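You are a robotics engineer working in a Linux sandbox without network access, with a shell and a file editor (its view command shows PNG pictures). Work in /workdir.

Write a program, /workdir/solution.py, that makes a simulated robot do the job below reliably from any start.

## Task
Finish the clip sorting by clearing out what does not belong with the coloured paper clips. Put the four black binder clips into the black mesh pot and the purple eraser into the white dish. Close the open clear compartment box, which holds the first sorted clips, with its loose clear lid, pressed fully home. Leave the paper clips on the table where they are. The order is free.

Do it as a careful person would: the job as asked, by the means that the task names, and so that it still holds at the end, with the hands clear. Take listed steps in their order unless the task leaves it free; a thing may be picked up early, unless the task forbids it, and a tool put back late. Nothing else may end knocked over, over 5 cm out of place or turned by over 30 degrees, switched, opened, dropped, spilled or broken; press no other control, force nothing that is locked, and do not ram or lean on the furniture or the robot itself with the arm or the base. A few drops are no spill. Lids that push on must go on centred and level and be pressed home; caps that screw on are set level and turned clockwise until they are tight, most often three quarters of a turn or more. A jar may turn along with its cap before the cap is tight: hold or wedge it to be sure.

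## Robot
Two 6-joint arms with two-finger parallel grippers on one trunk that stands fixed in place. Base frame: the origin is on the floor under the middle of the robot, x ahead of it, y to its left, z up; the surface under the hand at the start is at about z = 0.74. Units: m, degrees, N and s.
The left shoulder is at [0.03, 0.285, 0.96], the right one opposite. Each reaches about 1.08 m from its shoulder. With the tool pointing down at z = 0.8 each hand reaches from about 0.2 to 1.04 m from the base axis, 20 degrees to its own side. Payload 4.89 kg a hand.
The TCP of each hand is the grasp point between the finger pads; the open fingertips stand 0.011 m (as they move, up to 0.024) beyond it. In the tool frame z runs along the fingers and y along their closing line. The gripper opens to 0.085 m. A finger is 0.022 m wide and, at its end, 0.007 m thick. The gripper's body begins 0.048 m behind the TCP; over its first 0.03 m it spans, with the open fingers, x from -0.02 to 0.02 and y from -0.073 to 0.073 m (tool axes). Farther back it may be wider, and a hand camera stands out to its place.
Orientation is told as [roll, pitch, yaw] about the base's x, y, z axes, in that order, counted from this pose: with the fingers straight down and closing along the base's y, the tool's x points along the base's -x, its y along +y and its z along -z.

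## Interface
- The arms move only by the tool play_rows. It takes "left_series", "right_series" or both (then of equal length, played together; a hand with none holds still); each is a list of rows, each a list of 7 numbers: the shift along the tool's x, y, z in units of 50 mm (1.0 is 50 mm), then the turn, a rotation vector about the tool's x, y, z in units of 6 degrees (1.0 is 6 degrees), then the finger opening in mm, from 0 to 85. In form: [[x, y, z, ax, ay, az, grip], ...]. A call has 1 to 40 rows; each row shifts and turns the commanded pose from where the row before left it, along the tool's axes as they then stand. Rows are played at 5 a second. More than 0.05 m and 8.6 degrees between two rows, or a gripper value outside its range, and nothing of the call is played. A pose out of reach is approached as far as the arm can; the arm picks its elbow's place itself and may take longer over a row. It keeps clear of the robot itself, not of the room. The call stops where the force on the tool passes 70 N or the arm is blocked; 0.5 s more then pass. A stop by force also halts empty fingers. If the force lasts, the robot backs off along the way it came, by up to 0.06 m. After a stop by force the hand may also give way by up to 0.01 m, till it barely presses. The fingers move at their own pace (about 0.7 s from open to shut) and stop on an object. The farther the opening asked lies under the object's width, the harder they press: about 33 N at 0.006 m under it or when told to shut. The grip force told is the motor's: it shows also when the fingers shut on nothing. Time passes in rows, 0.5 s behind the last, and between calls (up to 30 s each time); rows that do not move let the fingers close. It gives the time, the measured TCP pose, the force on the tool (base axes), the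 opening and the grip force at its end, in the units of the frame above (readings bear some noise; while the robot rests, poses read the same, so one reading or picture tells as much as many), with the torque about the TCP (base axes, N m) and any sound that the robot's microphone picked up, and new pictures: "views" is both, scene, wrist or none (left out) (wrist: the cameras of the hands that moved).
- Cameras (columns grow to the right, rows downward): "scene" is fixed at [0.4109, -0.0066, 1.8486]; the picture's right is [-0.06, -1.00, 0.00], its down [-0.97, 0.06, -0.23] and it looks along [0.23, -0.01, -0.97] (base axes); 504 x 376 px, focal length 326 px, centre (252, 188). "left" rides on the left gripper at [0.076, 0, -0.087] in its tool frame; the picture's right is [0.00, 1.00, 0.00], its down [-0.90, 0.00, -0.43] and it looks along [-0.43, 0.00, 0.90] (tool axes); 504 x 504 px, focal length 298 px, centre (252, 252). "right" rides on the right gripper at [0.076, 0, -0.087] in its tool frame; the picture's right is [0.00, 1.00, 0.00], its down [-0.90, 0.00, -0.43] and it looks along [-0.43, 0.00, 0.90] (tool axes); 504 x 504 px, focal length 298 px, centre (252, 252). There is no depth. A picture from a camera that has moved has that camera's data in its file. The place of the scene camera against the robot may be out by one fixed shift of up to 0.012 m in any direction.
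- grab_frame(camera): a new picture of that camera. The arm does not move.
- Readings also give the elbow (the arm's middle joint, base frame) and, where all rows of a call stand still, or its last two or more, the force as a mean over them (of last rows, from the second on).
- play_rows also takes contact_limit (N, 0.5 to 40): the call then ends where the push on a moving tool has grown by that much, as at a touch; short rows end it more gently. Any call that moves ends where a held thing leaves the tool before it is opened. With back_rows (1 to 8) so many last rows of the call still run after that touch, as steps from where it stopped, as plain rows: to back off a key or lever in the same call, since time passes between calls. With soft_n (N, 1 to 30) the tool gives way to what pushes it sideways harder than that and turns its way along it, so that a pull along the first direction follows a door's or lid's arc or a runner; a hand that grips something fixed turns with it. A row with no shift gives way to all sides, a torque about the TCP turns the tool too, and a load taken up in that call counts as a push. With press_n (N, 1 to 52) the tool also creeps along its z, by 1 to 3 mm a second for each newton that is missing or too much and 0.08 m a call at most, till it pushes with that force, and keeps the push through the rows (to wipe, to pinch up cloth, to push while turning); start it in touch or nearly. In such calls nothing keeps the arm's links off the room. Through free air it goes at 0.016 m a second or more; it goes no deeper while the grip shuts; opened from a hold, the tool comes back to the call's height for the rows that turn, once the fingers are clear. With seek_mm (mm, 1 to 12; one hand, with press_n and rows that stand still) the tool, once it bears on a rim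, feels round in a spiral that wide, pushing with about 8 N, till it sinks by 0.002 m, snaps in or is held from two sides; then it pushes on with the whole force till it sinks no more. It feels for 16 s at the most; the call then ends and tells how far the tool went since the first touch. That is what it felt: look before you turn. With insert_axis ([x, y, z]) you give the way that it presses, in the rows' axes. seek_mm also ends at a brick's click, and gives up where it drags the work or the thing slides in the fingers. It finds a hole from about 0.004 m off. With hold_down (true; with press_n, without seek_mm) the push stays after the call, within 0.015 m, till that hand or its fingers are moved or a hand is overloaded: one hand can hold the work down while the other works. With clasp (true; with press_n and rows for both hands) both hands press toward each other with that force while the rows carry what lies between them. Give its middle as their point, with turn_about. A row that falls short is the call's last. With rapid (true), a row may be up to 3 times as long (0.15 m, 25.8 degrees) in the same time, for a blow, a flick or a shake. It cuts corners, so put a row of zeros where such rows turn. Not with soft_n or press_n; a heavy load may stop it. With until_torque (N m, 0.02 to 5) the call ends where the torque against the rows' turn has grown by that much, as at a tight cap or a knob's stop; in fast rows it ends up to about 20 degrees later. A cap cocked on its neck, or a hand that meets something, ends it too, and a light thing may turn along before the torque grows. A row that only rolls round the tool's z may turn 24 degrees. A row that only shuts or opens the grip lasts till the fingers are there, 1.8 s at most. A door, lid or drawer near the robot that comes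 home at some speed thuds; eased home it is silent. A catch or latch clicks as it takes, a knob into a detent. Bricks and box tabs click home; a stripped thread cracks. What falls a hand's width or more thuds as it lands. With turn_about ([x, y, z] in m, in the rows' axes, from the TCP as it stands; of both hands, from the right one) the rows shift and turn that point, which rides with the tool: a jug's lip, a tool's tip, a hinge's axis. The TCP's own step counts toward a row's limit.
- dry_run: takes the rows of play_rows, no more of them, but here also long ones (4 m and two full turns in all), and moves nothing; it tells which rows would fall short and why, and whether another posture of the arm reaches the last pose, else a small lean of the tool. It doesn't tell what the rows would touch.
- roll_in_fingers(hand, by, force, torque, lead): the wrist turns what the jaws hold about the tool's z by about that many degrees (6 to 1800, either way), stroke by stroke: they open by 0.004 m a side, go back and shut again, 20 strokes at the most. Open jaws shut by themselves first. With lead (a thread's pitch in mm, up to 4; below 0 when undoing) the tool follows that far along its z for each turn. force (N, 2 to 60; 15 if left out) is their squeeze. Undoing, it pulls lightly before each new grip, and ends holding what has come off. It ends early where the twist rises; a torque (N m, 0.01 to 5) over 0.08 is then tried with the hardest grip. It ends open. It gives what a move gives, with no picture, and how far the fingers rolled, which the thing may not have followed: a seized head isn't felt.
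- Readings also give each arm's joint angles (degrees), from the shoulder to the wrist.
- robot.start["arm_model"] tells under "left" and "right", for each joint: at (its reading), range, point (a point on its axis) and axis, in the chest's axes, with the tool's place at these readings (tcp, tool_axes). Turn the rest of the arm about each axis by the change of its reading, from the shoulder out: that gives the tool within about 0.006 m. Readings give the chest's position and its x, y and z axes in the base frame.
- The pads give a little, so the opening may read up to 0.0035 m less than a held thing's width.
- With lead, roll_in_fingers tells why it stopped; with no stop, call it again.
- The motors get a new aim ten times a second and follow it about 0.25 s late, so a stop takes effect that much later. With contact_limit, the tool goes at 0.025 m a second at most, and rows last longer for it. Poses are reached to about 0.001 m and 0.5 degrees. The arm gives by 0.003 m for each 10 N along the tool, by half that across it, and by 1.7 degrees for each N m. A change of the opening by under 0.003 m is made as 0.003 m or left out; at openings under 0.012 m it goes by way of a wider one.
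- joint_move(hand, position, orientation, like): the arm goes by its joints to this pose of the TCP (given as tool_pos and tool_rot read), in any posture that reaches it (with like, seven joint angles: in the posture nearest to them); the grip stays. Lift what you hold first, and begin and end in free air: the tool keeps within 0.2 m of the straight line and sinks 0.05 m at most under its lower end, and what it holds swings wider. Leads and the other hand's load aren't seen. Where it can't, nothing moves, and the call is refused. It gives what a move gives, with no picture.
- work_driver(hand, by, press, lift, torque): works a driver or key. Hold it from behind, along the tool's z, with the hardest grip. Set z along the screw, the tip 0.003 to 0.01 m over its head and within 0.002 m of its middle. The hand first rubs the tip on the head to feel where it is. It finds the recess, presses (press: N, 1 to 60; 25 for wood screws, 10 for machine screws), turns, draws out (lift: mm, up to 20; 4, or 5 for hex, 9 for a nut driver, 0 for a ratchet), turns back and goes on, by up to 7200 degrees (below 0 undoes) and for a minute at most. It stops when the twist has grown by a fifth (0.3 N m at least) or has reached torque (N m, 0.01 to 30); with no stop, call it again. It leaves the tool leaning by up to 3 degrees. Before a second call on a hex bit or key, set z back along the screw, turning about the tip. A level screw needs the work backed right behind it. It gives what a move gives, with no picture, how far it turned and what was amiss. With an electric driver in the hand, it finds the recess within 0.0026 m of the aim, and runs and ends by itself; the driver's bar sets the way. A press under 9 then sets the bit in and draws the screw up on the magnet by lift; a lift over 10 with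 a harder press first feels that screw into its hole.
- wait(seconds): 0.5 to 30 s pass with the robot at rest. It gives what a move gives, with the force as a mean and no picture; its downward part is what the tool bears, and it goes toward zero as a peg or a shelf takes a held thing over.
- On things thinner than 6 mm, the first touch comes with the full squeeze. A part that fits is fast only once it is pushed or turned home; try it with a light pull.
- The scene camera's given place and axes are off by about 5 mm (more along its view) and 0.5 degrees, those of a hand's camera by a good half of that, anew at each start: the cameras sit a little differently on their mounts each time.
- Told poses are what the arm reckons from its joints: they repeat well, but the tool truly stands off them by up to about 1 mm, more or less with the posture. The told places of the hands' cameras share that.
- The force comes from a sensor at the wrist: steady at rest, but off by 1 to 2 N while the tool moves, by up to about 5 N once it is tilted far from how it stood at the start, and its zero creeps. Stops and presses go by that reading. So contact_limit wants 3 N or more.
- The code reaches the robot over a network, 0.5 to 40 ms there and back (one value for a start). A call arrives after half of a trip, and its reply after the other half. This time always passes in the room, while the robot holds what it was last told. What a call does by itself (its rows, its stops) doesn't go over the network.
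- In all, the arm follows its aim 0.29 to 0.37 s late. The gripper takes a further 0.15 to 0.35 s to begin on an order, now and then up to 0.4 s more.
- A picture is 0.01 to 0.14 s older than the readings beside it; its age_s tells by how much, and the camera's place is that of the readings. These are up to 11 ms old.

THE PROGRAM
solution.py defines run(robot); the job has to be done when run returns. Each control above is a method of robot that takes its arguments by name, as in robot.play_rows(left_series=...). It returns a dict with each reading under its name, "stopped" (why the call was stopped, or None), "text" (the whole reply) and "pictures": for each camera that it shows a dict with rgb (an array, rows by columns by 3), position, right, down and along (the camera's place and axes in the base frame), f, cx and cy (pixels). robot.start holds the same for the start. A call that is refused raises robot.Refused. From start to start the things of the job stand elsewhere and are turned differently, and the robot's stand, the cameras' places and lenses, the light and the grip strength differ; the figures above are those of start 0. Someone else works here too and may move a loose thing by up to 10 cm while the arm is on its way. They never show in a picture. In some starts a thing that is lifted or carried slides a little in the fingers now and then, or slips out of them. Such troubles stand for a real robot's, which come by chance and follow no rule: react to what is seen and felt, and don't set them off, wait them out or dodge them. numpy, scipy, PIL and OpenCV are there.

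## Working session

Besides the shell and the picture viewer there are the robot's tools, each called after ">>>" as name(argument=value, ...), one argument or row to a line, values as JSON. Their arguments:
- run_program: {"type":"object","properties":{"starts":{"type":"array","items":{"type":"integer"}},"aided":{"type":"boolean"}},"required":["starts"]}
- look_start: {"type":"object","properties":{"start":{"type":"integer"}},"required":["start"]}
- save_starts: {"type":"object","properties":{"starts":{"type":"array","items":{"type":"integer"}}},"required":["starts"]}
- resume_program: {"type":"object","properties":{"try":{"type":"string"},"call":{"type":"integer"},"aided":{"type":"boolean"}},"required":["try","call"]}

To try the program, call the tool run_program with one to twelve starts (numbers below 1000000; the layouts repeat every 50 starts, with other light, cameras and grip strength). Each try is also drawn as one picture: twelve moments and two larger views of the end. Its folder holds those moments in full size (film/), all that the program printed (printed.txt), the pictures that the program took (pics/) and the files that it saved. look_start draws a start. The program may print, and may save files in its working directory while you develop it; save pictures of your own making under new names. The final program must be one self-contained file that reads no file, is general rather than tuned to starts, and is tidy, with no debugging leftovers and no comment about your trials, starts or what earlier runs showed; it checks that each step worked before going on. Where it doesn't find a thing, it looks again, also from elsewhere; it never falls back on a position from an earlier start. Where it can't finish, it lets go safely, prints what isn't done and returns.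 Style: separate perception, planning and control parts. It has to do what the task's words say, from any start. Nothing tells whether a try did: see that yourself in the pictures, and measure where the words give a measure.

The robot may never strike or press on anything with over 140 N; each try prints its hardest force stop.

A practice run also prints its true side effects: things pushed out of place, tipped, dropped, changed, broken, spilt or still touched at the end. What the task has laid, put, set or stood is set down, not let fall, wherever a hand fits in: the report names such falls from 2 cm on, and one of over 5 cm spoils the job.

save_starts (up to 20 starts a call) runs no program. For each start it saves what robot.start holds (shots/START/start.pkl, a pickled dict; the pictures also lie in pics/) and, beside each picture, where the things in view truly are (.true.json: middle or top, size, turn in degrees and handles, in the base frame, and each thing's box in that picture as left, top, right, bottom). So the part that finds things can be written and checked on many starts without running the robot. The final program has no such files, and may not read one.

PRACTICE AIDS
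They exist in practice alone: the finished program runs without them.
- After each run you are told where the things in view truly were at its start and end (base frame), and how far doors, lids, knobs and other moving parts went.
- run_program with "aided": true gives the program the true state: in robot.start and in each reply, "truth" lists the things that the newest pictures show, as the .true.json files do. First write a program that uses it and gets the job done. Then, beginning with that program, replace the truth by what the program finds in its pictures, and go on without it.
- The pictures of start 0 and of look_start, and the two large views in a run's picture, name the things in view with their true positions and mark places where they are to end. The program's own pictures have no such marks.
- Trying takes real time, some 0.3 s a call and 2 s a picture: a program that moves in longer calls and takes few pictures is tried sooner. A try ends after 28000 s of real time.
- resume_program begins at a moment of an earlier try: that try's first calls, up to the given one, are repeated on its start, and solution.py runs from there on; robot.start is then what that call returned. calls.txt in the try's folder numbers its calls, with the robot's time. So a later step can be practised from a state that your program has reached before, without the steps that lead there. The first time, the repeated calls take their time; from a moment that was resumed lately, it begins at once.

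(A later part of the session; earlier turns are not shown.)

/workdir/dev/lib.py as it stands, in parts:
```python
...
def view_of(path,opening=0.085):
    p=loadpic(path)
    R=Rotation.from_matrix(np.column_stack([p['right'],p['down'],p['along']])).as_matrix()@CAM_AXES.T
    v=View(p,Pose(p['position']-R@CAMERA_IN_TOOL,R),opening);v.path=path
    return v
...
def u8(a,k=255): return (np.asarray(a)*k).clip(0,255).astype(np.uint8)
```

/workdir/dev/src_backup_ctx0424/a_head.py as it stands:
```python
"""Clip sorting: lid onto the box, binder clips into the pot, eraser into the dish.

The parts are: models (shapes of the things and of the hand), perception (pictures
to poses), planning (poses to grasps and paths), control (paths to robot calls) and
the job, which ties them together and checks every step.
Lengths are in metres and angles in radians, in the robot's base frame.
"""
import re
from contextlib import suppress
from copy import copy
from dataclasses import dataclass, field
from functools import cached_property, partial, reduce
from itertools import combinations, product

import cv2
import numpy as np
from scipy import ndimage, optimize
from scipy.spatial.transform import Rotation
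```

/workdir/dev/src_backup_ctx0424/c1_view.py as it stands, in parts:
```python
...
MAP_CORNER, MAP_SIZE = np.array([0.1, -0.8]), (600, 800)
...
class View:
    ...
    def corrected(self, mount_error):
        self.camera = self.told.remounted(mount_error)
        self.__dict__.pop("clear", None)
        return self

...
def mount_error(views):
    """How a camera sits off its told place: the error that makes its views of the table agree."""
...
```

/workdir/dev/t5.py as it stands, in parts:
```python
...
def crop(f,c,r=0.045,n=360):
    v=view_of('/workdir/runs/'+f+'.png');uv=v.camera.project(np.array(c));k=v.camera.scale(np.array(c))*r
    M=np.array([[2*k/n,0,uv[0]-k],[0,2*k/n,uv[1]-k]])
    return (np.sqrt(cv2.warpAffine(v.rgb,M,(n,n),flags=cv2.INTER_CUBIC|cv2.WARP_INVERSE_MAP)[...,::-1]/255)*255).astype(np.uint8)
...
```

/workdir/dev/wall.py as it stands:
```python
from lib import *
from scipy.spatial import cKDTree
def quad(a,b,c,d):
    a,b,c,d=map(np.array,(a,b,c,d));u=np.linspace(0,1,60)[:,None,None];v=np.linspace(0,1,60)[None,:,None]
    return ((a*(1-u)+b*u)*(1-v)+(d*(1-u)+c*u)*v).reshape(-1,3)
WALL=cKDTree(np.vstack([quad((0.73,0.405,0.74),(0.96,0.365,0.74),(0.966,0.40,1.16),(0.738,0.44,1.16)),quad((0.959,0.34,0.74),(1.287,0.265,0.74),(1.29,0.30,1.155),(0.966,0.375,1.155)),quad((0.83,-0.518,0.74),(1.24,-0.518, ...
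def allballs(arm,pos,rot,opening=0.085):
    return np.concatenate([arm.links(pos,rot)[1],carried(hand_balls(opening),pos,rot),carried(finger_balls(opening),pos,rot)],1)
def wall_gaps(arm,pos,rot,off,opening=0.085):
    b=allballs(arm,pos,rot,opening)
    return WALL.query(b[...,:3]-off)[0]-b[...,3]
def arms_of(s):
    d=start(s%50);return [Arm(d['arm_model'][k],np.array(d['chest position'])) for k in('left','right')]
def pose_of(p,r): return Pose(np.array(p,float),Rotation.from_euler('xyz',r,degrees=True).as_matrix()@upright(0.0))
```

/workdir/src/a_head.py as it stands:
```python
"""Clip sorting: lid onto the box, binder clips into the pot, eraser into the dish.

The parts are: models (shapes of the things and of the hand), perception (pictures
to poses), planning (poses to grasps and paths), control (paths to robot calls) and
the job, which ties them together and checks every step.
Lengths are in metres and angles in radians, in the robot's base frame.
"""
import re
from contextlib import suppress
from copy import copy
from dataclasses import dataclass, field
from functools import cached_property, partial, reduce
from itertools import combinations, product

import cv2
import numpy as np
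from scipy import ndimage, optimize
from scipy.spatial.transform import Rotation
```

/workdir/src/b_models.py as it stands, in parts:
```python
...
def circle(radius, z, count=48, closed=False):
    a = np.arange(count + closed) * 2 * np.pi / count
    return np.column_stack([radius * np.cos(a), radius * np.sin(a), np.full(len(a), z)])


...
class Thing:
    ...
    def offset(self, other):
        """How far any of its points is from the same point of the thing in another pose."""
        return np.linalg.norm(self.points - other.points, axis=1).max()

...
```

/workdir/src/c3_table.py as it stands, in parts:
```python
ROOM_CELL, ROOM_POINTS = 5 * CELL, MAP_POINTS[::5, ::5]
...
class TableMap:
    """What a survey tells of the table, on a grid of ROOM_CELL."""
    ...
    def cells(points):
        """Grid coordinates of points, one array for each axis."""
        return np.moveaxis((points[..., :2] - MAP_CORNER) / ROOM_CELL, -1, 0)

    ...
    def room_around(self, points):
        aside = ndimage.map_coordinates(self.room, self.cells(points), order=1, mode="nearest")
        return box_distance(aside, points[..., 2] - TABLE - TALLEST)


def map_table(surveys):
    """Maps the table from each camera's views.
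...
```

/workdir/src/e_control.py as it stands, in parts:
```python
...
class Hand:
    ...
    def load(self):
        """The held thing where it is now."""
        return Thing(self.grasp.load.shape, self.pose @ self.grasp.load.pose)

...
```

```bash
cd /workdir && ls runs/045_start48/pics runs/045_start48/film; grep -h -i -A12 '"blue-edged\|cardboard\|screen' shots/*/pics/*.true.json shots/*/*.true.json 2>/dev/null | head -5; python3 - <<'E'
import glob,json
seen={}
for f in glob.glob('/workdir/shots/*/**/*.true.json',recursive=True):
    d=json.load(open(f))
    items=d if isinstance(d,list) else d.get('things',d)
    box=[t for t in items if t['name']=='compartment box']
    for t in items:
        if t['name'] not in seen and box: seen[t['name']]=(t,box[0]['centre'])
for k,(t,b) in seen.items():
    if k not in('paper clip','binder clip'): print(t,b)
E
```

```text
runs/045_start48/film:
00_238s.png
01_238s.png
02_252s.png
03_252s.png
04_252s.png
05_252s.png
06_256s.png
07_256s.png
08_256s.png
09_256s.png
10_263s.png
11_263s.png

runs/045_start48/pics:
143_left.json
143_left.png
144_scene.json
144_scene.png
148_left.json
148_left.png
{"time_s": 0.0, "things": [{"name": "compartment box", "centre": [0.34, 0.053, 0.75], "size": [0.099, 0.055, 0.021], "yaw": -90.0, "tilt": 0, "foot_top_z": [0.74, 0.761]}, {"name": "binder clip", "centre": [0.762, -0.111, 0.748], "size": [0.032, 0.053, 0.017], "yaw": -83.0, "tilt": 0, "foot_top_z": [0.74, 0.757], "box": [8, 254, 40, 283]}, {"name": "pen pot", "centre": [0.522, -0.183, 0.789], "size": [0.08, 0.08, 0.098], "yaw": -103.0, "tilt": 0, "foot_top_z": [0.74, 0.838]}, {"name": "binder clip", "centre": [0.672, -0.055, 0.748], "size": [0.032, 0.053, 0.017], "yaw": -121.0, "tilt": 0, "foot_top_z": [0.74, 0.757], "box": [33, 199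, 63, 233]}, {"name": "binder clip", "centre": [0.677, 0.197, 0.748], "size": [0.032, 0.053, 0.017], "yaw": 30.0, "tilt": 0, "foot_top_z": [0.74, 0.757], "box": [190, 210, 225, 240]}, {"name": "binder clip", "centre": [0.416, -0.03, 0.748], "size": [0.032, 0.053, 0.017], "yaw": 87.0, "tilt": 0, "foot_top_z": [0.74, 0.757], "box": [0, 0, 25, 39]}, {"name": "eraser", "centre": [0.605, 0.116, 0.746], "size": [0.062, 0.022, 0.012], "yaw": 133.0, "tilt": 0, "foot_top_z": [0.74, 0.752], "box": [131, 154, 171, 195]}, {"name": "weighing dish", "centre": [0.921, -0.088, 0.752], "size": [0.078, 0.076, 0.025], "yaw": -134.0, "tilt": 0, "foot_top_z": [0.74, 0.765], "box": [40, 330, 72, 360]}, {"name": "outer white lead", "centre": [0.718, 0.355, 0.743], "corners": [[1.055, 0.257, 0.743], [0.582, 0.607, 0.754], [0.555, 0.354, 0.742], [1.055, 0.257, 0.743]], "top_z": 0.754, "box": [267, 134, 501, 309]}, {"name": "inner white lead", "centre": [0.708, 0.377, 0.743], "corners": [[0.985, 0.282, 0.743], [0.618, 0.607, 0.754], [0.571, 0.375, 0.742], [0.985, 0.282, 0.743]], "top_z": 0.754, "box": [275, 148, 492, 303]}, {"name": "power key", "centre": [0.568, -0.295, 0.757], "handles": [[0.568, -0.295, 0.759]], "moves": "slides", "axis": [0.0, 0.0, -1.0], "now": -0.0, "shut_open": [0.0, 0.002]}, {"name": "tare key", "centre": [0.568, -0.375, 0.757], "handles": [[0.568, -0.375, 0.759]], "moves": "slides", "axis": [0.0, 0.0, -1.0], "now": -0.0, "shut_open": [0.0, 0.002]}, {"name": "counting scale", "centre": [0.61, -0.335, 0.751], "size": [0.11, 0.12, 0.022], "yaw": -90.0, "tilt": 0, "foot_top_z": [0.74, 0.761]}, {"name": "blue-edged board", "centre": [0.987, 0.275, 0.948], "handles": [[1.114, 0.259, 1.136]], "moves": "turns", "axis": [0.01, 0.08, 1.0], "pivot": [0.817, 0.303, 0.747], "now": 0.0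, "shut_open": [4.0, -50.0], "box": [231, 297, 316, 467]}, {"name": "paper clip", "centre": [0.763, 0.056, 0.743], "size": [0.028, 0.008, 0.001], "yaw": -149.0, "tilt": 25, "foot_top_z": [0.739, 0.748], "box": [122, 263, 136, 276]}, {"name": "paper clip", "centre": [0.746, 0.045, 0.741], "size": [0.028, 0.008, 0.001], "yaw": -116.0, "tilt": 0, "foot_top_z": [0.74, 0.741], "box": [113, 256, 130, 265]}]}
--
{"time_s": 0.0, "things": [{"name": "compartment box", "centre": [0.34, 0.053, 0.75], "size": [0.099, 0.055, 0.021], "yaw": -90.0, "tilt": 0, "foot_top_z": [0.74, 0.761], "box": [478, 0, 504, 23]}, {"name": "binder clip", "centre": [0.762, -0.111, 0.748], "size": [0.032, 0.053, 0.017], "yaw": -83.0, "tilt": 0, "foot_top_z": [0.74, 0.757], "box": [341, 264, 361, 289]}, {"name": "pen pot", "centre": [0.522, -0.183, 0.789], "size": [0.08, 0.08, 0.098], "yaw": -103.0, "tilt": 0, "foot_top_z": [0.74, 0.838], "box": [300, 116, 375, 184]}, {"name": "binder clip", "centre": [0.672, -0.055, 0.748], "size": [0.032, 0.053, 0.017], "yaw": -121.0, "tilt": 0, "foot_top_z": [0.74, 0.757], "box": [377, 217, 408, 246]}, {"name": "binder clip", "centre": [0.677, 0.197, 0.748], "size": [0.032, 0.053, 0.017], "yaw": 30.0, "tilt": 0, "foot_top_z": [0.74, 0.757]}, {"name": "binder clip", "centre": [0.416, -0.03, 0.748], "size": [0.032, 0.053, 0.017], "yaw": 87.0, "tilt": 0, "foot_top_z": [0.74, 0.757], "box": [425, 43, 456, 87]}, {"name": "eraser", "centre": [0.605, 0.116, 0.746], "size": [0.062, 0.022, 0.012], "yaw": 133.0, "tilt": 0, "foot_top_z": [0.74, 0.752], "box": [477, 186, 504, 214]}, {"name": "weighing dish", "centre": [0.921, -0.088, 0.752], "size": [0.078, 0.076, 0.025], "yaw": -134.0, "tilt": 0, "foot_top_z": [0.74, 0.765], "box": [334, 331, 364, 362]}, {"name": "outer white lead",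 "centre": [0.718, 0.355, 0.743], "corners": [[1.055, 0.257, 0.743], [0.582, 0.607, 0.754], [0.555, 0.354, 0.742], [1.055, 0.257, 0.743]], "top_z": 0.754}, {"name": "inner white lead", "centre": [0.708, 0.377, 0.743], "corners": [[0.985, 0.282, 0.743], [0.618, 0.607, 0.754], [0.571, 0.375, 0.742], [0.985, 0.282, 0.743]], "top_z": 0.754}, {"name": "power key", "centre": [0.568, -0.295, 0.757], "handles": [[0.568, -0.295, 0.759]], "moves": "slides", "axis": [0.0, 0.0, -1.0], "now": -0.0, "shut_open": [0.0, 0.002], "box": [249, 171, 260, 182]}, {"name": "tare key", "centre": [0.568, -0.375, 0.757], "handles": [[0.568, -0.375, 0.759]], "moves": "slides", "axis": [0.0, 0.0, -1.0], "now": -0.0, "shut_open": [0.0, 0.002], "box": [199, 171, 209, 182]}, {"name": "counting scale", "centre": [0.61, -0.335, 0.751], "size": [0.11, 0.12, 0.022], "yaw": -90.0, "tilt": 0, "foot_top_z": [0.74, 0.761], "box": [194, 163, 264, 235]}, {"name": "blue-edged board", "centre": [0.987, 0.275, 0.948], "handles": [[1.114, 0.259, 1.136]], "moves": "turns", "axis": [0.01, 0.08, 1.0], "pivot": [0.817, 0.303, 0.747], "now": 0.0, "shut_open": [4.0, -50.0], "box": [475, 361, 504, 417]}, {"name": "paper clip", "centre": [0.763, 0.056, 0.743], "size": [0.028, 0.008, 0.001], "yaw": -149.0, "tilt": 25, "foot_top_z": [0.739, 0.748]}, {"name": "paper clip", "centre": [0.746, 0.045, 0.741], "size": [0.028, 0.008, 0.001], "yaw": -116.0, "tilt": 0, "foot_top_z": [0.74, 0.741]}]}
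--
{"time_s": 0.0, "things": [{"name": "compartment box", "centre": [0.34, 0.053, 0.75], "size": [0.099, 0.055, 0.021], "yaw": -90.0, "tilt": 0, "foot_top_z": [0.74, 0.761], "box": [161, 217, 194, 257]}, {"name": "binder clip", "centre": [0.762, -0.111, 0.748], "size": [0.032, 0.053, 0.017], "yaw": -83.0, "tilt": 0, "foot_top_z": [0.74, 0.757], "box": [334, 219, 354, 235]}, {"name": "pen pot", "centre": [0.522, -0.183, 0.789], "size": [0.08, 0.08, 0.098], "yaw": -103.0, "tilt": 0, "foot_top_z": [0.74, 0.838], "box": [261, 273, 297, 308]}, {"name": "binder clip", "centre": [0.672, -0.055, 0.748], "size": [0.032, 0.053, 0.017], "yaw": -121.0, "tilt": 0, "foot_top_z": [0.74, 0.757], "box": [296, 213, 316, 226]}, {"name": "binder clip", "centre": [0.677, 0.197, 0.748], "size": [0.032, 0.053, 0.017], "yaw": 30.0, "tilt": 0, "foot_top_z": [0.74, 0.757], "box": [260, 133, 279, 149]}, {"name": "binder clip", "centre": [0.416, -0.03, 0.748], "size": [0.032, 0.053, 0.017], "yaw": 87.0, "tilt": 0, "foot_top_z": [0.74, 0.757], "box": [207, 243, 228, 258]}, {"name": "eraser", "centre": [0.605, 0.116, 0.746], "size": [0.062, 0.022, 0.012], "yaw": 133.0, "tilt": 0, "foot_top_z": [0.74, 0.752], "box": [246, 167, 269, 183]}, {"name": "weighing dish", "centre": [0.921, -0.088, 0.752], "size": [0.078, 0.076, 0.025], "yaw": -134.0, "tilt": 0, "foot_top_z": [0.74, 0.765], "box": [381, 178, 410, 206]}, {"name": "outer white lead", "centre": [0.718, 0.355, 0.743], "corners": [[1.055, 0.257, 0.743], [0.582, 0.607, 0.754], [0.555, 0.354, 0.742], [1.055, 0.257, 0.743]], "top_z": 0.754, "box": [180, 34, 307, 121]}, {"name": "inner white lead", "centre": [0.708, 0.377, 0.743], "corners": [[0.985, 0.282, 0.743], [0.618, 0.607, 0.754], [0.571, 0.375, 0.742], [0.985, 0.282, 0.743]], "top_z": 0.754, "box":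 [192, 30, 296, 109]}, {"name": "power key", "centre": [0.568, -0.295, 0.757], "handles": [[0.568, -0.295, 0.759]], "moves": "slides", "axis": [0.0, 0.0, -1.0], "now": -0.0, "shut_open": [0.0, 0.002], "box": [309, 319, 315, 326]}, {"name": "tare key", "centre": [0.568, -0.375, 0.757], "handles": [[0.568, -0.375, 0.759]], "moves": "slides", "axis": [0.0, 0.0, -1.0], "now": -0.0, "shut_open": [0.0, 0.002]}, {"name": "counting scale", "centre": [0.61, -0.335, 0.751], "size": [0.11, 0.12, 0.022], "yaw": -90.0, "tilt": 0, "foot_top_z": [0.74, 0.761], "box": [304, 300, 365, 360]}, {"name": "blue-edged board", "centre": [0.987, 0.275, 0.948], "handles": [[1.114, 0.259, 1.136]], "moves": "turns", "axis": [0.01, 0.08, 1.0], "pivot": [0.817, 0.303, 0.747], "now": 0.0, "shut_open": [4.0, -50.0], "box": [296, 0, 454, 90]}, {"name": "paper clip", "centre": [0.763, 0.056, 0.743], "size": [0.028, 0.008, 0.001], "yaw": -149.0, "tilt": 25, "foot_top_z": [0.739, 0.748]}, {"name": "paper clip", "centre": [0.746, 0.045, 0.741], "size": [0.028, 0.008, 0.001], "yaw": -116.0, "tilt": 0, "foot_top_z": [0.74, 0.741]}]}
{'name': 'compartment box', 'centre': [0.49, 0.103, 0.75], 'size': [0.099, 0.055, 0.021], 'yaw': -90.0, 'tilt': 0, 'foot_top_z': [0.74, 0.761], 'box': [281, 203, 315, 251]} [0.49, 0.103, 0.75]
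{'name': 'pen pot', 'centre': [0.599, -0.269, 0.789], 'size': [0.08, 0.08, 0.098], 'yaw': 65.0, 'tilt': 0, 'foot_top_z': [0.74, 0.838], 'box': [198, 47, 237, 100]} [0.49, 0.103, 0.75]
{'name': 'eraser', 'centre': [0.987, 0.199, 0.746], 'size': [0.062, 0.022, 0.012], 'yaw': 142.0, 'tilt': 0, 'foot_top_z': [0.74, 0.752], 'box': [56, 305, 87, 329]} [0.49, 0.103, 0.75]
{'name': 'weighing dish', 'centre': [0.796, -0.115, 0.752], 'size': [0.078, 0.076, 0.025], 'yaw': -123.0, 'tilt': 0, 'foot_top_z': [0.74, 0.765], 'box': [125, 140, 160, 173]} [0.49, 0.103, 0.75]
{'name': 'power key', 'centre': [0.718, -0.245, 0.757], 'handles': [[0.718, -0.245, 0.759]], 'moves': 'slides', 'axis': [0.0, 0.0, -1.0], 'now': -0.0, 'shut_open': [0.0, 0.002], 'box': [166, 95, 174, 102]} [0.49, 0.103, 0.75]
{'name': 'tare key', 'centre': [0.718, -0.325, 0.757], 'handles': [[0.718, -0.325, 0.759]], 'moves': 'slides', 'axis': [0.0, 0.0, -1.0], 'now': -0.0, 'shut_open': [0.0, 0.002], 'box': [162, 65, 169, 72]} [0.49, 0.103, 0.75]
{'name': 'box lid', 'centre': [0.54, -0.06, 0.743], 'size': [0.097, 0.059, 0.006], 'yaw': -90.0, 'tilt': 0, 'foot_top_z': [0.74, 0.746], 'box': [244, 141, 277, 185]} [0.49, 0.103, 0.75]
{'name': 'counting scale', 'centre': [0.76, -0.285, 0.751], 'size': [0.11, 0.12, 0.022], 'yaw': -90.0, 'tilt': 0, 'foot_top_z': [0.74, 0.761], 'box': [122, 62, 179, 114]} [0.49, 0.103, 0.75]
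{'name': 'pick-up magnet', 'centre': [0.75, -0.46, 0.77], 'size': [0.024, 0.024, 0.06], 'yaw': -90.0, 'tilt': 0, 'foot_top_z': [0.74, 0.8], 'box': [76, 202, 91, 210]} [0.49, 0.153, 0.75]
{'name': 'outer white lead', 'centre': [0.868, 0.405, 0.743], 'corners': [[1.205, 0.307, 0.743], [0.732, 0.657, 0.754], [0.705, 0.404, 0.742], [1.205, 0.307, 0.743]], 'top_z': 0.754, 'box': [357, 180, 390, 266]} [0.49, 0.103, 0.75]
{'name': 'short cardboard screen', 'centre': [0.888, -0.546, 0.935], 'size': [0.248, 0.397, 0.39], 'yaw': -90.0, 'tilt': 0, 'foot_top_z': [0.74, 1.13], 'box': [243, 364, 268, 376]} [0.34, 0.053, 0.75]
{'name': 'inner white lead', 'centre': [0.708, 0.377, 0.743], 'corners': [[0.985, 0.282, 0.743], [0.618, 0.607, 0.754], [0.571, 0.375, 0.742], [0.985, 0.282, 0.743]], 'top_z': 0.754, 'box': [324, 49, 400, 117]} [0.34, 0.053, 0.75]
{'name': 'blue-edged board', 'centre': [1.087, 0.375, 0.948], 'handles': [[1.214, 0.359, 1.136]], 'moves': 'turns', 'axis': [0.01, 0.08, 1.0], 'pivot': [0.917, 0.403, 0.747], 'now': 0.0, 'shut_open': [4.0, -50.0], 'box': [117, 0, 187, 129]} [0.44, 0.153, 0.75]
```

```bash
cd /workdir && cat dev/common.py; cat dev/simplan.py | head -80; cat dev/screens.py | head -40
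```

```text
import json,pickle,numpy as np,cv2,os
def start(s): return pickle.load(open(f'/workdir/shots/{s}/start.pkl','rb'))
def truth(s):
    th={}
    for c in ('scene','left','right'):
        for t in json.load(open(f'/workdir/shots/{s}/pics/000_{c}.true.json'))['things']:
            th[(t['name'],tuple(t['centre']))]=t
    return list(th.values())
def offset(s):
    b=[t for t in truth(s) if t['name']=='compartment box'][0]['centre']
    return np.array([b[0]-0.49,b[1]-0.103,0])
def proj(p,P):
    d=np.asarray(P,float)-p['position']
    z=d@p['along']
    return np.stack([p['cx']+p['f']*(d@p['right'])/z,p['cy']+p['f']*(d@p['down'])/z],-1)
def ray(p,uv):
    uv=np.asarray(uv,float)
    return p['along']+((uv[...,0:1]-p['cx'])*p['right']+(uv[...,1:2]-p['cy'])*p['down'])/p['f']
def ortho(p,x0,x1,y0,y1,res,z=0.74):
    xs=np.arange(x1,x0,-res);ys=np.arange(y1,y0,-res)
    X,Y=np.meshgrid(xs,ys,indexing='ij')
    uv=proj(p,np.stack([X,Y,np.full_like(X,z)],-1)).astype(np.float32)-0.5
    return cv2.remap(p['rgb'],uv[...,0],uv[...,1],cv2.INTER_CUBIC)
def loadpic(path):
    p={k:(np.array(v) if isinstance(v,list) else v) for k,v in json.load(open(path[:-4]+'.json')).items()}
    p['rgb']=cv2.imread(path)[...,::-1].copy()
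    return p
from dataclasses import replace
import sys,time; sys.path.insert(0,'dev')
from common import *
exec(open('src/a_head.py').read()+open('src/b_models.py').read()+open('src/d_plan.py').read())
def quad(a,b,c,d):
    a,b,c,d=map(np.array,(a,b,c,d));u=np.linspace(0,1,45)[:,None,None];v=np.linspace(0,1,45)[None,:,None]
    return ((a*(1-u)+b*u)*(1-v)+(d*(1-u)+c*u)*v).reshape(-1,3)
from scipy.spatial import cKDTree
WALL=cKDTree(np.vstack([quad((0.73,0.405,0.74),(0.96,0.365,0.74),(0.966,0.40,1.16),(0.738,0.44,1.16)),quad((0.959,0.34,0.74),(1.287,0.265,0.74),(1.29,0.30,1.155),(0.966,0.375,1.155)),quad((0.83,-0.518,0.74),(1.24,-0.518,0.74),(1.24,-0.515,1.13),(0.83,-0.515,1.13)),quad((0.83,-0.518,0.74),(0.83,-0.76,0.74),(0.83,-0.76,1.13),(0.83,-0.515,1.13))]))
def wall_gap(arm,pos,rot,off,opening=0.085):
    b=np.concatenate([arm.links(pos,rot)[1],carried(hand_balls(opening),pos,rot),carried(finger_balls(opening),pos,rot)],1)
    return (WALL.query(b[...,:3]-off)[0]-b[...,3]).min()
def thing_of(t):
    c=np.array(t['centre']);y=np.radians(t.get('yaw',0));n=t['name']
    if n=='binder clip':
        y+=np.pi/2;return Thing(CLIP,CLIP.lying(c[:2]-0.016*np.array([np.cos(y),np.sin(y)]),y))
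    sh={'eraser':ERASER,'pen pot':POT,'weighing dish':DISH,'compartment box':BOX,'box lid':LID}.get(n)
    if sh is BOX: c=c+0.003*np.array([np.cos(y),np.sin(y),0])
    return Thing(sh,sh.lying(c[:2],y)) if sh else None
def lean_of(R): return np.degrees(np.arccos(np.clip(-R[2,2],-1,1)))*(1 if R[2,0]<=0 else -1)
if __name__=='__main__':
  rng=np.random.default_rng(int(sys.argv[2]) if len(sys.argv)>2 else 0);jit=float(sys.argv[1])
  for s in range(30):
    d=start(s);off=offset(s)
    arms=[Arm(d['arm_model'][k],np.array(d['chest position'])) for k in('left','right')]
    things=[x for x in map(thing_of,truth(s)) if x and x.shape is not LID]
    if jit:
        for t in things:
            if t.shape in (CLIP,ERASER) or t.shape is CLIP: pass
    sp=Space(things,None,arms)
    if len(sys.argv)>3: sp.outreach=lambda b:(0.07-(WALL.query(b[...,:3]-off,distance_upper_bound=0.13)[0]-b[...,3]).min(-1)).clip(0)*2.5
    pot=[t for t in things if t.shape is POT][0];dish=[t for t in things if t.shape is DISH][0]
    out=[];t0=time.time()
    for th in sorted([t for t in things if t.shape is CLIP],key=lambda t:t.xy[1])+[t for t in things if t.shape is ERASER]:
        if jit: th.pose=th.shape.lying(th.xy,rng.uniform(0,6.3))
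        deliver=(lambda g:into_pot(sp,g,pot)) if th.shape is CLIP else (lambda g:into_dish(sp,g,dish))
        spot=np.array([0.66,0.06])+off[:2];txt=''
        for k in range(2):
            r=plan_transfer(arms,sp,th,deliver,spot if k==0 else None)
            if r is None: txt+=' NONE';break
            g,direct=r
            rel,c=deliver(g) if direct else onto_table(sp,g,spot)
            wg=min(wall_gap(g.arm,np.array([p.pos,p.pos+HOVER*UP,p.pos+0.1*UP]),np.array([p.rot]*3),off) for p in(g.pose,rel))
            txt+=f" {'L' if g.arm.side>0 else 'R'}{lean_of(g.pose.rot):.0f}/{g.width*1000:.0f} c{g.cost:.1f}+{c:.1f}"+(f'({lean_of(rel.rot):.0f})' if th.shape is ERASER else '')+(f' W{wg*1000:.0f}' if wg<0.06 else '')
            if direct:break
            th.pose=rel@g.load.pose;txt+=' >'
        out.append(txt);things.remove(th)
    print(s,'|'.join(out),'%.1fs'%(time.time()-t0))
import numpy as np
# table frame (box at 0.49,0.103)
QUADS={}
```

```bash
cd /workdir && python3 - <<'E'
from PIL import Image
r='/workdir/runs/045_start48/'
a=Image.open(r+'pics/144_scene.png').crop((0,0,252,260)).resize((756,780),Image.LANCZOS)
b=Image.open(r+'film/07_256s.png'); print(b.size)
W=Image.new('RGB',(756+504,780)); W.paste(a,(0,0)); W.paste(Image.open(r+'pics/148_left.png'),(756,0)); W.save('/workdir/dev/b48.png')
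E
```

```text
(640, 400)
```

View /workdir/dev/b48.png

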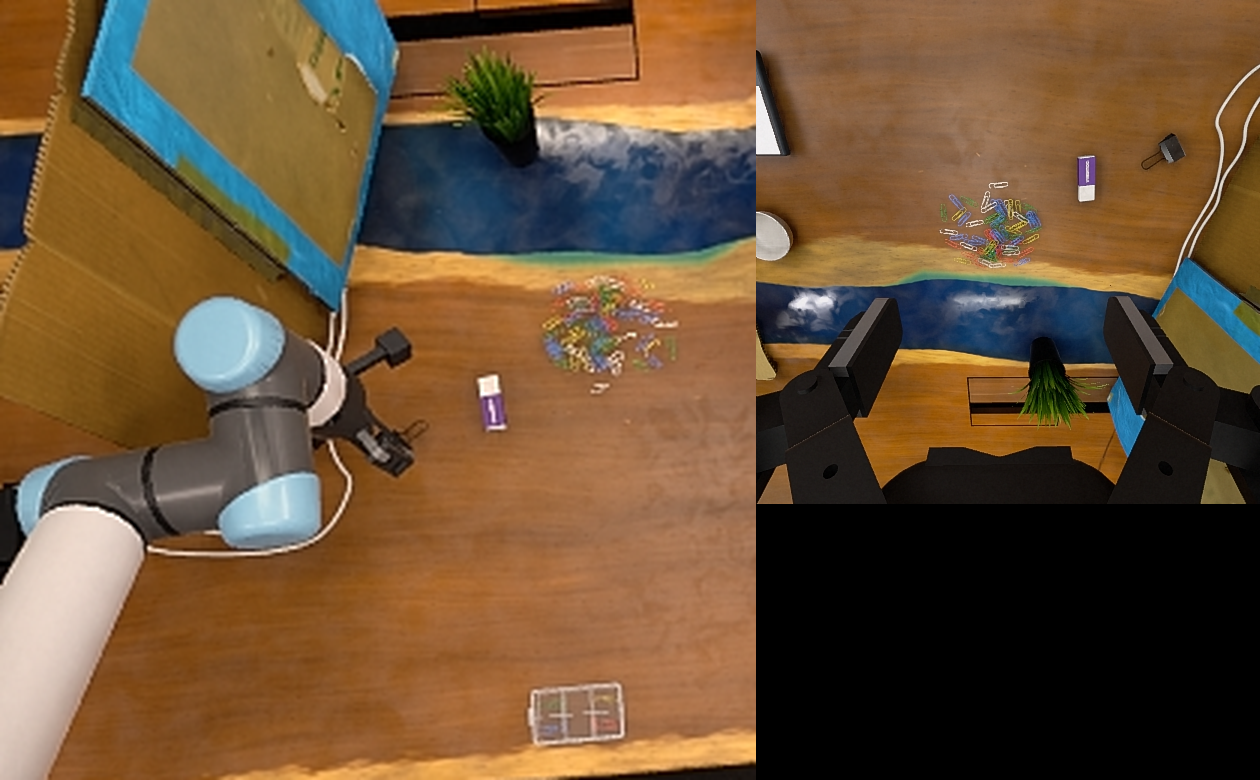

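```bash
cd /workdir && cat > dev/t48.py <<'E'
from wall import *
import pickle,os
run='/workdir/runs/037_start48/pics/'
files=sorted(glob.glob(run+'*.png'))
L=[view_of(f) for f in files if 'left' in f and int(f.split('/')[-1][:3])>0][:8]
R=[view_of(f) for f in files if 'right' in f and int(f.split('/')[-1][:3])>0][:8]
sv=[]
for vs in (L,R):
    e=mount_error(vs[2:]); sv.append([v.corrected(e) for v in vs])
tm=map_table(sv)
pickle.dump((tm.room,tm.bare),open('/workdir/dev/map48.pkl','wb'))
off=np.array([-0.05,0.05,0])
arm=arms_of(0)[0]
np.set_printoptions(precision=3,suppress=True,linewidth=200)
for dz in (0,-0.045):
    p=pose_of([0.7618,0.3335,0.8114+dz],[0.1,4.8,127.9])
    b=allballs(arm,p.pos[None],p.rot[None])[0]
    g=wall_gaps(arm,p.pos[None],p.rot[None],off)[0]
    r=tm.room_around(b[None,:,:3])[0]-b[:,3]
    for i in range(8): print(b[i],'wall %.3f room %.3f'%(g[i],r[i]))
    print('rest',g[8:].min(),r[8:].min())
img=np.dstack([u8(tm.room>0),u8(tm.room>0.045,128),u8(tm.bare>0,100)])
img=cv2.resize(img,None,fx=7,fy=7,interpolation=cv2.INTER_NEAREST)
for q in WALL.data[::7]+off:
    c=(q[:2]-MAP_CORNER)/ROOM_CELL*7+3
    cv2.circle(img,(int(c[1]),int(c[0])),1,(0,255,255),-1)
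for q in b:
    c=(q[:2]-MAP_CORNER)/ROOM_CELL*7+3
    cv2.circle(img,(int(c[1]),int(c[0])),int(q[3]/ROOM_CELL*7),(255,255,255),1)
cv2.imwrite('/workdir/dev/b48.png',img[::-1,::-1])
E
cd dev && python3 t48.py
```

```text
[0.406 0.452 1.228 0.05 ] wall 0.242 room 0.222
[0.483 0.46  1.168 0.05 ] wall 0.157 room 0.149
[0.561 0.467 1.108 0.05 ] wall 0.078 room 0.087
[0.637 0.484 1.048 0.05 ] wall -0.001 room 0.018
[0.65  0.34  1.048 0.05 ] wall 0.094 room 0.081
[0.75  0.35  1.053 0.05 ] wall 0.068 room 0.036
[0.714 0.3   0.852 0.015] wall 0.141 room 0.126
[0.713 0.301 0.867 0.015] wall 0.141 room 0.125
rest 0.054292366106025156 0.036196310152046364
[0.422 0.454 1.202 0.05 ] wall 0.221 room 0.204
[0.494 0.461 1.136 0.05 ] wall 0.145 room 0.139
[0.566 0.467 1.07  0.05 ] wall 0.071 room 0.084
[0.637 0.484 1.003 0.05 ] wall -0.001 room 0.018
[0.65  0.34  1.003 0.05 ] wall 0.090 room 0.081
[0.75  0.35  1.008 0.05 ] wall 0.064 room 0.036
[0.714 0.3   0.807 0.015] wall 0.137 room 0.126
[0.713 0.301 0.822 0.015] wall 0.137 room 0.125
rest 0.05053356543038079 0.036196310152046364
```

View /workdir/dev/b48.png

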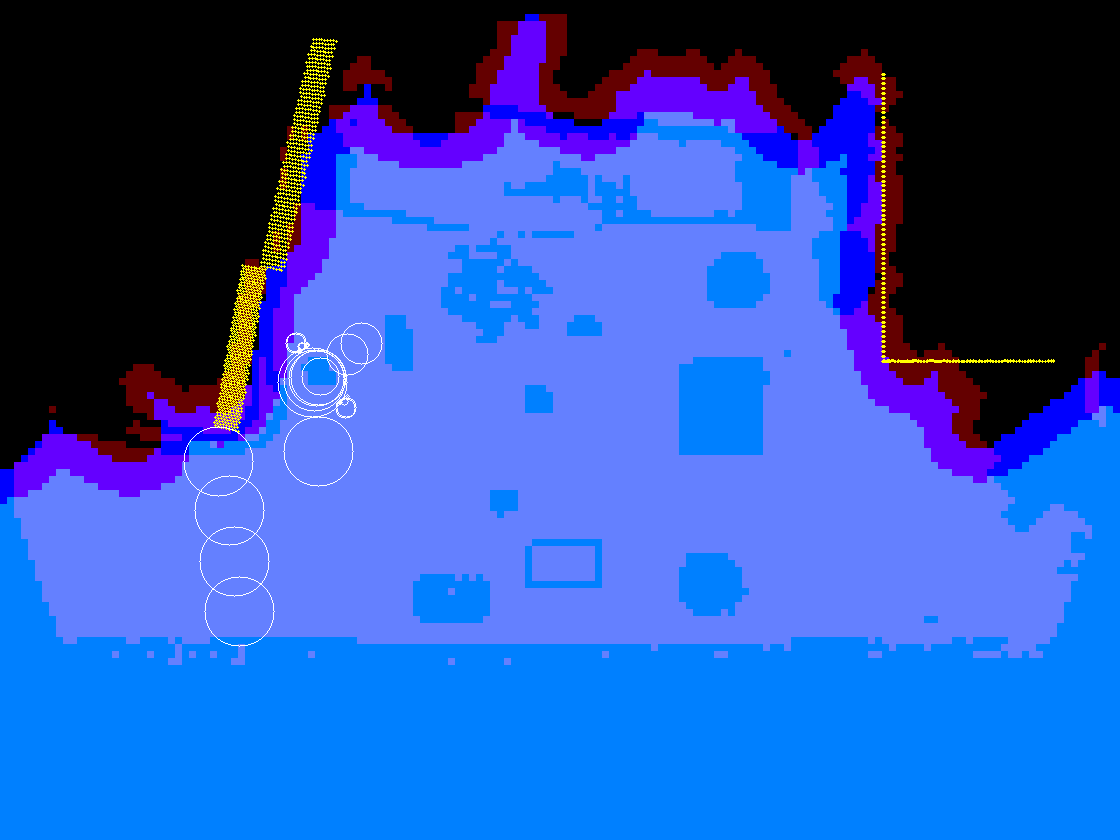

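>>> save_starts(
  starts=[30,31,32,33,34,35,36,37,38,39,40,41,42,43,44,45,46,47,48,49],
)

```text
shots/30: start.pkl, pics/000_scene.true.json, pics/000_right.true.json, pics/000_left.true.json
shots/31: start.pkl, pics/000_scene.true.json, pics/000_right.true.json, pics/000_left.true.json
shots/32: start.pkl, pics/000_scene.true.json, pics/000_right.true.json, pics/000_left.true.json
shots/33: start.pkl, pics/000_scene.true.json, pics/000_right.true.json, pics/000_left.true.json
shots/34: start.pkl, pics/000_scene.true.json, pics/000_right.true.json, pics/000_left.true.json
shots/35: start.pkl, pics/000_scene.true.json, pics/000_right.true.json, pics/000_left.true.json
shots/36: start.pkl, pics/000_scene.true.json, pics/000_right.true.json, pics/000_left.true.json
shots/37: start.pkl, pics/000_scene.true.json, pics/000_right.true.json, pics/000_left.true.json
shots/38: start.pkl, pics/000_scene.true.json, pics/000_right.true.json, pics/000_left.true.json
shots/39: start.pkl, pics/000_scene.true.json, pics/000_right.true.json, pics/000_left.true.json
shots/40: start.pkl, pics/000_scene.true.json, pics/000_right.true.json, pics/000_left.true.json
shots/41: start.pkl, pics/000_scene.true.json, pics/000_right.true.json, pics/000_left.true.json
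shots/42: start.pkl, pics/000_scene.true.json, pics/000_right.true.json, pics/000_left.true.json
shots/43: start.pkl, pics/000_scene.true.json, pics/000_right.true.json, pics/000_left.true.json
shots/44: start.pkl, pics/000_scene.true.json, pics/000_right.true.json, pics/000_left.true.json
shots/45: start.pkl, pics/000_scene.true.json, pics/000_right.true.json, pics/000_left.true.json
shots/46: start.pkl, pics/000_scene.true.json, pics/000_right.true.json, pics/000_left.true.json
shots/47: start.pkl, pics/000_scene.true.json, pics/000_right.true.json, pics/000_left.true.json
shots/48: start.pkl, pics/000_scene.true.json, pics/000_right.true.json, pics/000_left.true.json
shots/49: start.pkl, pics/000_scene.true.json, pics/000_right.true.json, pics/000_left.true.json
```

```bash
cd /workdir && ls -d runs/02[5-9]* runs/03[0-7]* | tr '\n' ' '; ls runs/035_start*/*.pkl | head; df -h /workdir | tail -1
```

```text
runs/025_start113 runs/025_start114 runs/025_start115 runs/025_start116 runs/025_start117 runs/025_start118 runs/025_start119 runs/025_start120 runs/025_start121 runs/025_start122 runs/026_start150 runs/026_start152 runs/026_start158 runs/026_start170 runs/026_start174 runs/026_start176 runs/026_start177 runs/026_start178 runs/027_start126 runs/027_start127 runs/027_start170 runs/027_start176 runs/028_start123 runs/028_start124 runs/028_start125 runs/028_start128 runs/028_start129 runs/028_start151 runs/028_start152 runs/028_start170 runs/028_start176 runs/028_start177 runs/029_start153 runs/029_start154 runs/029_start155 runs/029_start156 runs/029_start157 runs/029_start159 runs/029_start160 runs/029_start161 runs/029_start162 runs/029_start163 runs/030_start156 runs/030_start163 runs/030_start164 runs/030_start165 runs/030_start166 runs/030_start167 runs/031_start156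 runs/031_start164 runs/031_start165 runs/031_start166 runs/031_start167 runs/031_start168 runs/031_start169 runs/031_start200 runs/031_start72 runs/031_start79 runs/032_start156 runs/033_start201 runs/033_start202 runs/033_start207 runs/033_start213 runs/033_start215 runs/033_start222 runs/033_start229 runs/034_start201 runs/034_start206 runs/034_start212 runs/034_start213 runs/034_start222 runs/034_start229 runs/035_start203 runs/035_start204 runs/035_start205 runs/035_start208 runs/035_start209 runs/035_start210 runs/035_start211 runs/035_start218 runs/035_start219 runs/035_start220 runs/036_start30 runs/036_start31 runs/036_start32 runs/036_start33 runs/036_start34 runs/036_start35 runs/036_start36 runs/036_start37 runs/036_start38 runs/036_start39 runs/037_start40 runs/037_start41 runs/037_start42 runs/037_start43 runs/037_start44 runs/037_start45 runs/037_start46 runs/037_start47 runs/037_start48 runs/037_start49 runs/035_start203/map.pkl
runs/035_start203/map1.pkl
runs/035_start203/map2.pkl
runs/035_start204/map.pkl
runs/035_start204/map1.pkl
runs/035_start204/map2.pkl
runs/035_start205/map.pkl
runs/035_start205/map1.pkl
runs/035_start205/map2.pkl
runs/035_start208/map.pkl
/dev/vda        252G  6.5G   75G   8% /
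```

```bash
cd /workdir && mkdir -p dev/maps && cat > dev/mkmaps.py <<'E'
from wall import *
import pickle,os,sys
runs=[r for p in ('028','029','031','035','036','037') for r in sorted(glob.glob(f'/workdir/runs/{p}_*'))]
for r in runs[int(sys.argv[1])::2]:
    name=r.split('/')[-1]
    files=[f for f in sorted(glob.glob(r+'/pics/*.png')) if int(f.split('/')[-1][:3])>0]
    sv=[]
    for side in ('left','right'):
        vs=[view_of(f) for f in files if side in f][:8]
        e=mount_error(vs[2:]); sv.append([v.corrected(e) for v in vs])
    tm=map_table(sv)
    pickle.dump((tm.room,tm.bare,[[ (v.path,) for v in vs] for vs in sv]),open(f'/workdir/dev/maps/{name}.pkl','wb'))
E
cd dev && (OMP_NUM_THREADS=1 python3 mkmaps.py 0 & OMP_NUM_THREADS=1 python3 mkmaps.py 1; wait); ls maps | wc -l
```

```text
60
```

```bash
cd /workdir/dev && cat > maperr.py <<'E'
from wall import *
import pickle
W=WALL.data.reshape(4,60,60,3)
rows=[]
for f in sorted(glob.glob('/workdir/dev/maps/*.pkl')):
    s=int(f.split('start')[1][:-4]); off=offset(s%50)
    room,bare,_=pickle.load(open(f,'rb')); tm=TableMap(room,bare)
    r=ndimage.map_coordinates(room,TableMap.cells(W+off),order=1,mode='nearest')  # [quad, u(along), v(height)]
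    vals=[r[0,0,0],r[0,0,40],r[0,:,0].max(),r[0,:,40].max(),r[1,:30,0].max(),r[1,:30,40].max(),r[2,:40].max(),r[3,:30].max()]
    rows.append(vals); print(f.split('/')[-1][:-4],off[:2].round(2),(np.array(vals)*1000).round().astype(int))
rows=np.array(rows)*1000
print('edge-foot edge-high wall-foot wall-high board-foot board-high rscreen rscreenfront')
print(np.percentile(rows,[10,50,90,100],axis=0).round())
E
python3 maperr.py
```

```text
028_start123 [0.   0.05] [11 -8 11 -8  7 -4 12 12]
028_start124 [0.   0.05] [11 -8 11 -8 11 -1  0 -3]
028_start125 [0. 0.] [11 -8 11 -8 17  0 10  1]
028_start128 [-0.05  0.  ] [ 18   2  18   2  23   0   5 -11]
028_start129 [0. 0.] [25  6 25  6 27  7 10  1]
028_start151 [0. 0.] [ 32  15  32  15  25   5   1 -17]
028_start152 [0.05 0.05] [11 -8 11 -8 11  1  9  4]
028_start170 [ 0.   -0.05] [  4 -10  10 -10  29  13  -8 -47]
028_start176 [ 0.   -0.05] [ 11  -8  11  -8  25   5  -5 -50]
028_start177 [ 0.   -0.05] [  4 -10  10 -10  20   8 -23 -50]
029_start153 [0. 0.] [ 18   2  18   2  25   5   5 -17]
029_start154 [0.05 0.  ] [  4 -10   4 -10   5 -17   9   4]
029_start155 [ 0.   -0.05] [ 11  -8  11  -8  21   3  -3 -50]
029_start156 [-0.15 -0.05] [25  6 25  6 21  0  9 -8]
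029_start157 [-0.05  0.  ] [11 -8 11 -8 21 -2 10 -3]
029_start159 [0.05 0.05] [12  0 12  0  7 -1 10 -3]
029_start160 [0. 0.] [11 -8 11 -8 14 -4 10 -3]
029_start161 [0. 0.] [11 -8 11 -8 19 -3 10  1]
029_start162 [-0.15 -0.05] [26 11 26 11 25  2  5 -9]
029_start163 [0. 0.] [18  2 18  2 22  3 10 -6]
031_start156 [-0.15 -0.05] [ 18   2  18   2  21   3   4 -10]
031_start164 [-0.05  0.05] [18  2 18  2 21 -2  0 -8]
031_start165 [0. 0.] [18  2 18  2 32  8 11 11]
031_start166 [-0.05 -0.05] [  4 -10   4 -10  21   3 -10 -35]
031_start167 [-0.1  0. ] [ 21  10  21  10  12 -12   0 -20]
031_start168 [-0.05  0.  ] [  5 -16   5 -16  22   0   5  -3]
031_start169 [0.05 0.  ] [  4 -10   8 -10   7   0  10   5]
031_start200 [0. 0.] [11 -8 11 -8 29  7 10  5]
031_start72 [ 0.   -0.05] [  4 -10  10 -10  20   9 -35 -50]
031_start79 [0. 0.] [ 12   0  12   0  28   5   0 -16]
035_start203 [0. 0.] [11 -8 11 -8 20  2 10  0]
035_start204 [0.05 0.  ] [  4 -10   8 -10  20   5   5  -3]
035_start205 [ 0.   -0.05] [ -1 -10   0 -10  27   6 -17 -50]
035_start208 [0. 0.] [  4 -10   6 -10  22   3   5  -8]
035_start209 [0.05 0.05] [  4 -10   4 -10  11  -1  19  19]
035_start210 [0. 0.] [25  6 25  6 25  2 10 -3]
035_start211 [0. 0.] [ 11  -8  11  -8  19  -4  -3 -17]
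035_start218 [-0.05  0.  ] [  4 -10   5 -10  20   3  18  18]
035_start219 [0.05 0.  ] [ 11  -8  11  -8  32   9  -3 -17]
035_start220 [ 0.   -0.05] [  4 -10  10 -10  20   9 -50 -59]
036_start30 [0. 0.] [11 -8 11 -8 23  5 18 18]
036_start31 [-0.1  0. ] [  5 -16   7 -16  12  -4  10   1]
036_start32 [-0.05  0.  ] [11 -8 11 -8 25  3 10 -3]
036_start33 [0. 0.] [ 18   2  18   2  25   3  -3 -23]
036_start34 [0.   0.05] [  4 -16   4 -16  17   0  11  11]
036_start35 [ 0.   -0.05] [  4 -10   4 -10  27   6 -60 -60]
036_start36 [-0.05  0.05] [21 10 21 10 12 -9  4  4]
036_start37 [ 0.   -0.05] [ 11  -8  11  -8  20   9  -9 -20]
036_start38 [-0.05  0.  ] [  5 -16   5 -16  14  -7   5 -17]
036_start39 [0. 0.] [  5 -16   5 -16  20   0   5  -8]
037_start40 [-0.1  0.1] [25  5 25  5 43 23 17  5]
037_start41 [0. 0.] [25  6 25  6 25  5 10  1]
037_start42 [0.05 0.05] [  4 -10   4 -10  -3 -24  11  11]
037_start43 [0.05 0.  ] [ 12   0  12   0  27   9   5 -11]
037_start44 [0. 0.] [26 11 26 11 25  3 11  1]
037_start45 [ 0.05 -0.05] [ 12   0  12   0  27   6   3 -35]
037_start46 [0.05 0.05] [11 -8 11 -8 11  0 11 11]
037_start47 [0. 0.] [26 11 26 11 22  5 10 -9]
037_start48 [-0.05  0.05] [30 20 30 20 11 -4  5  5]
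037_start49 [0.   0.05] [11 -8 11 -8 11 -4 18 18]
edge-foot edge-high wall-foot wall-high board-foot board-high rscreen rscreenfront
[[  4. -10.   4. -10.  11.  -4.  -9. -50.]
 [ 11.  -8.  11.  -8.  21.   3.   5.  -3.]
 [ 25.  10.  25.  10.  27.   9.  11.  11.]
 [ 32.  20.  32.  20.  43.  23.  19.  19.]]
```

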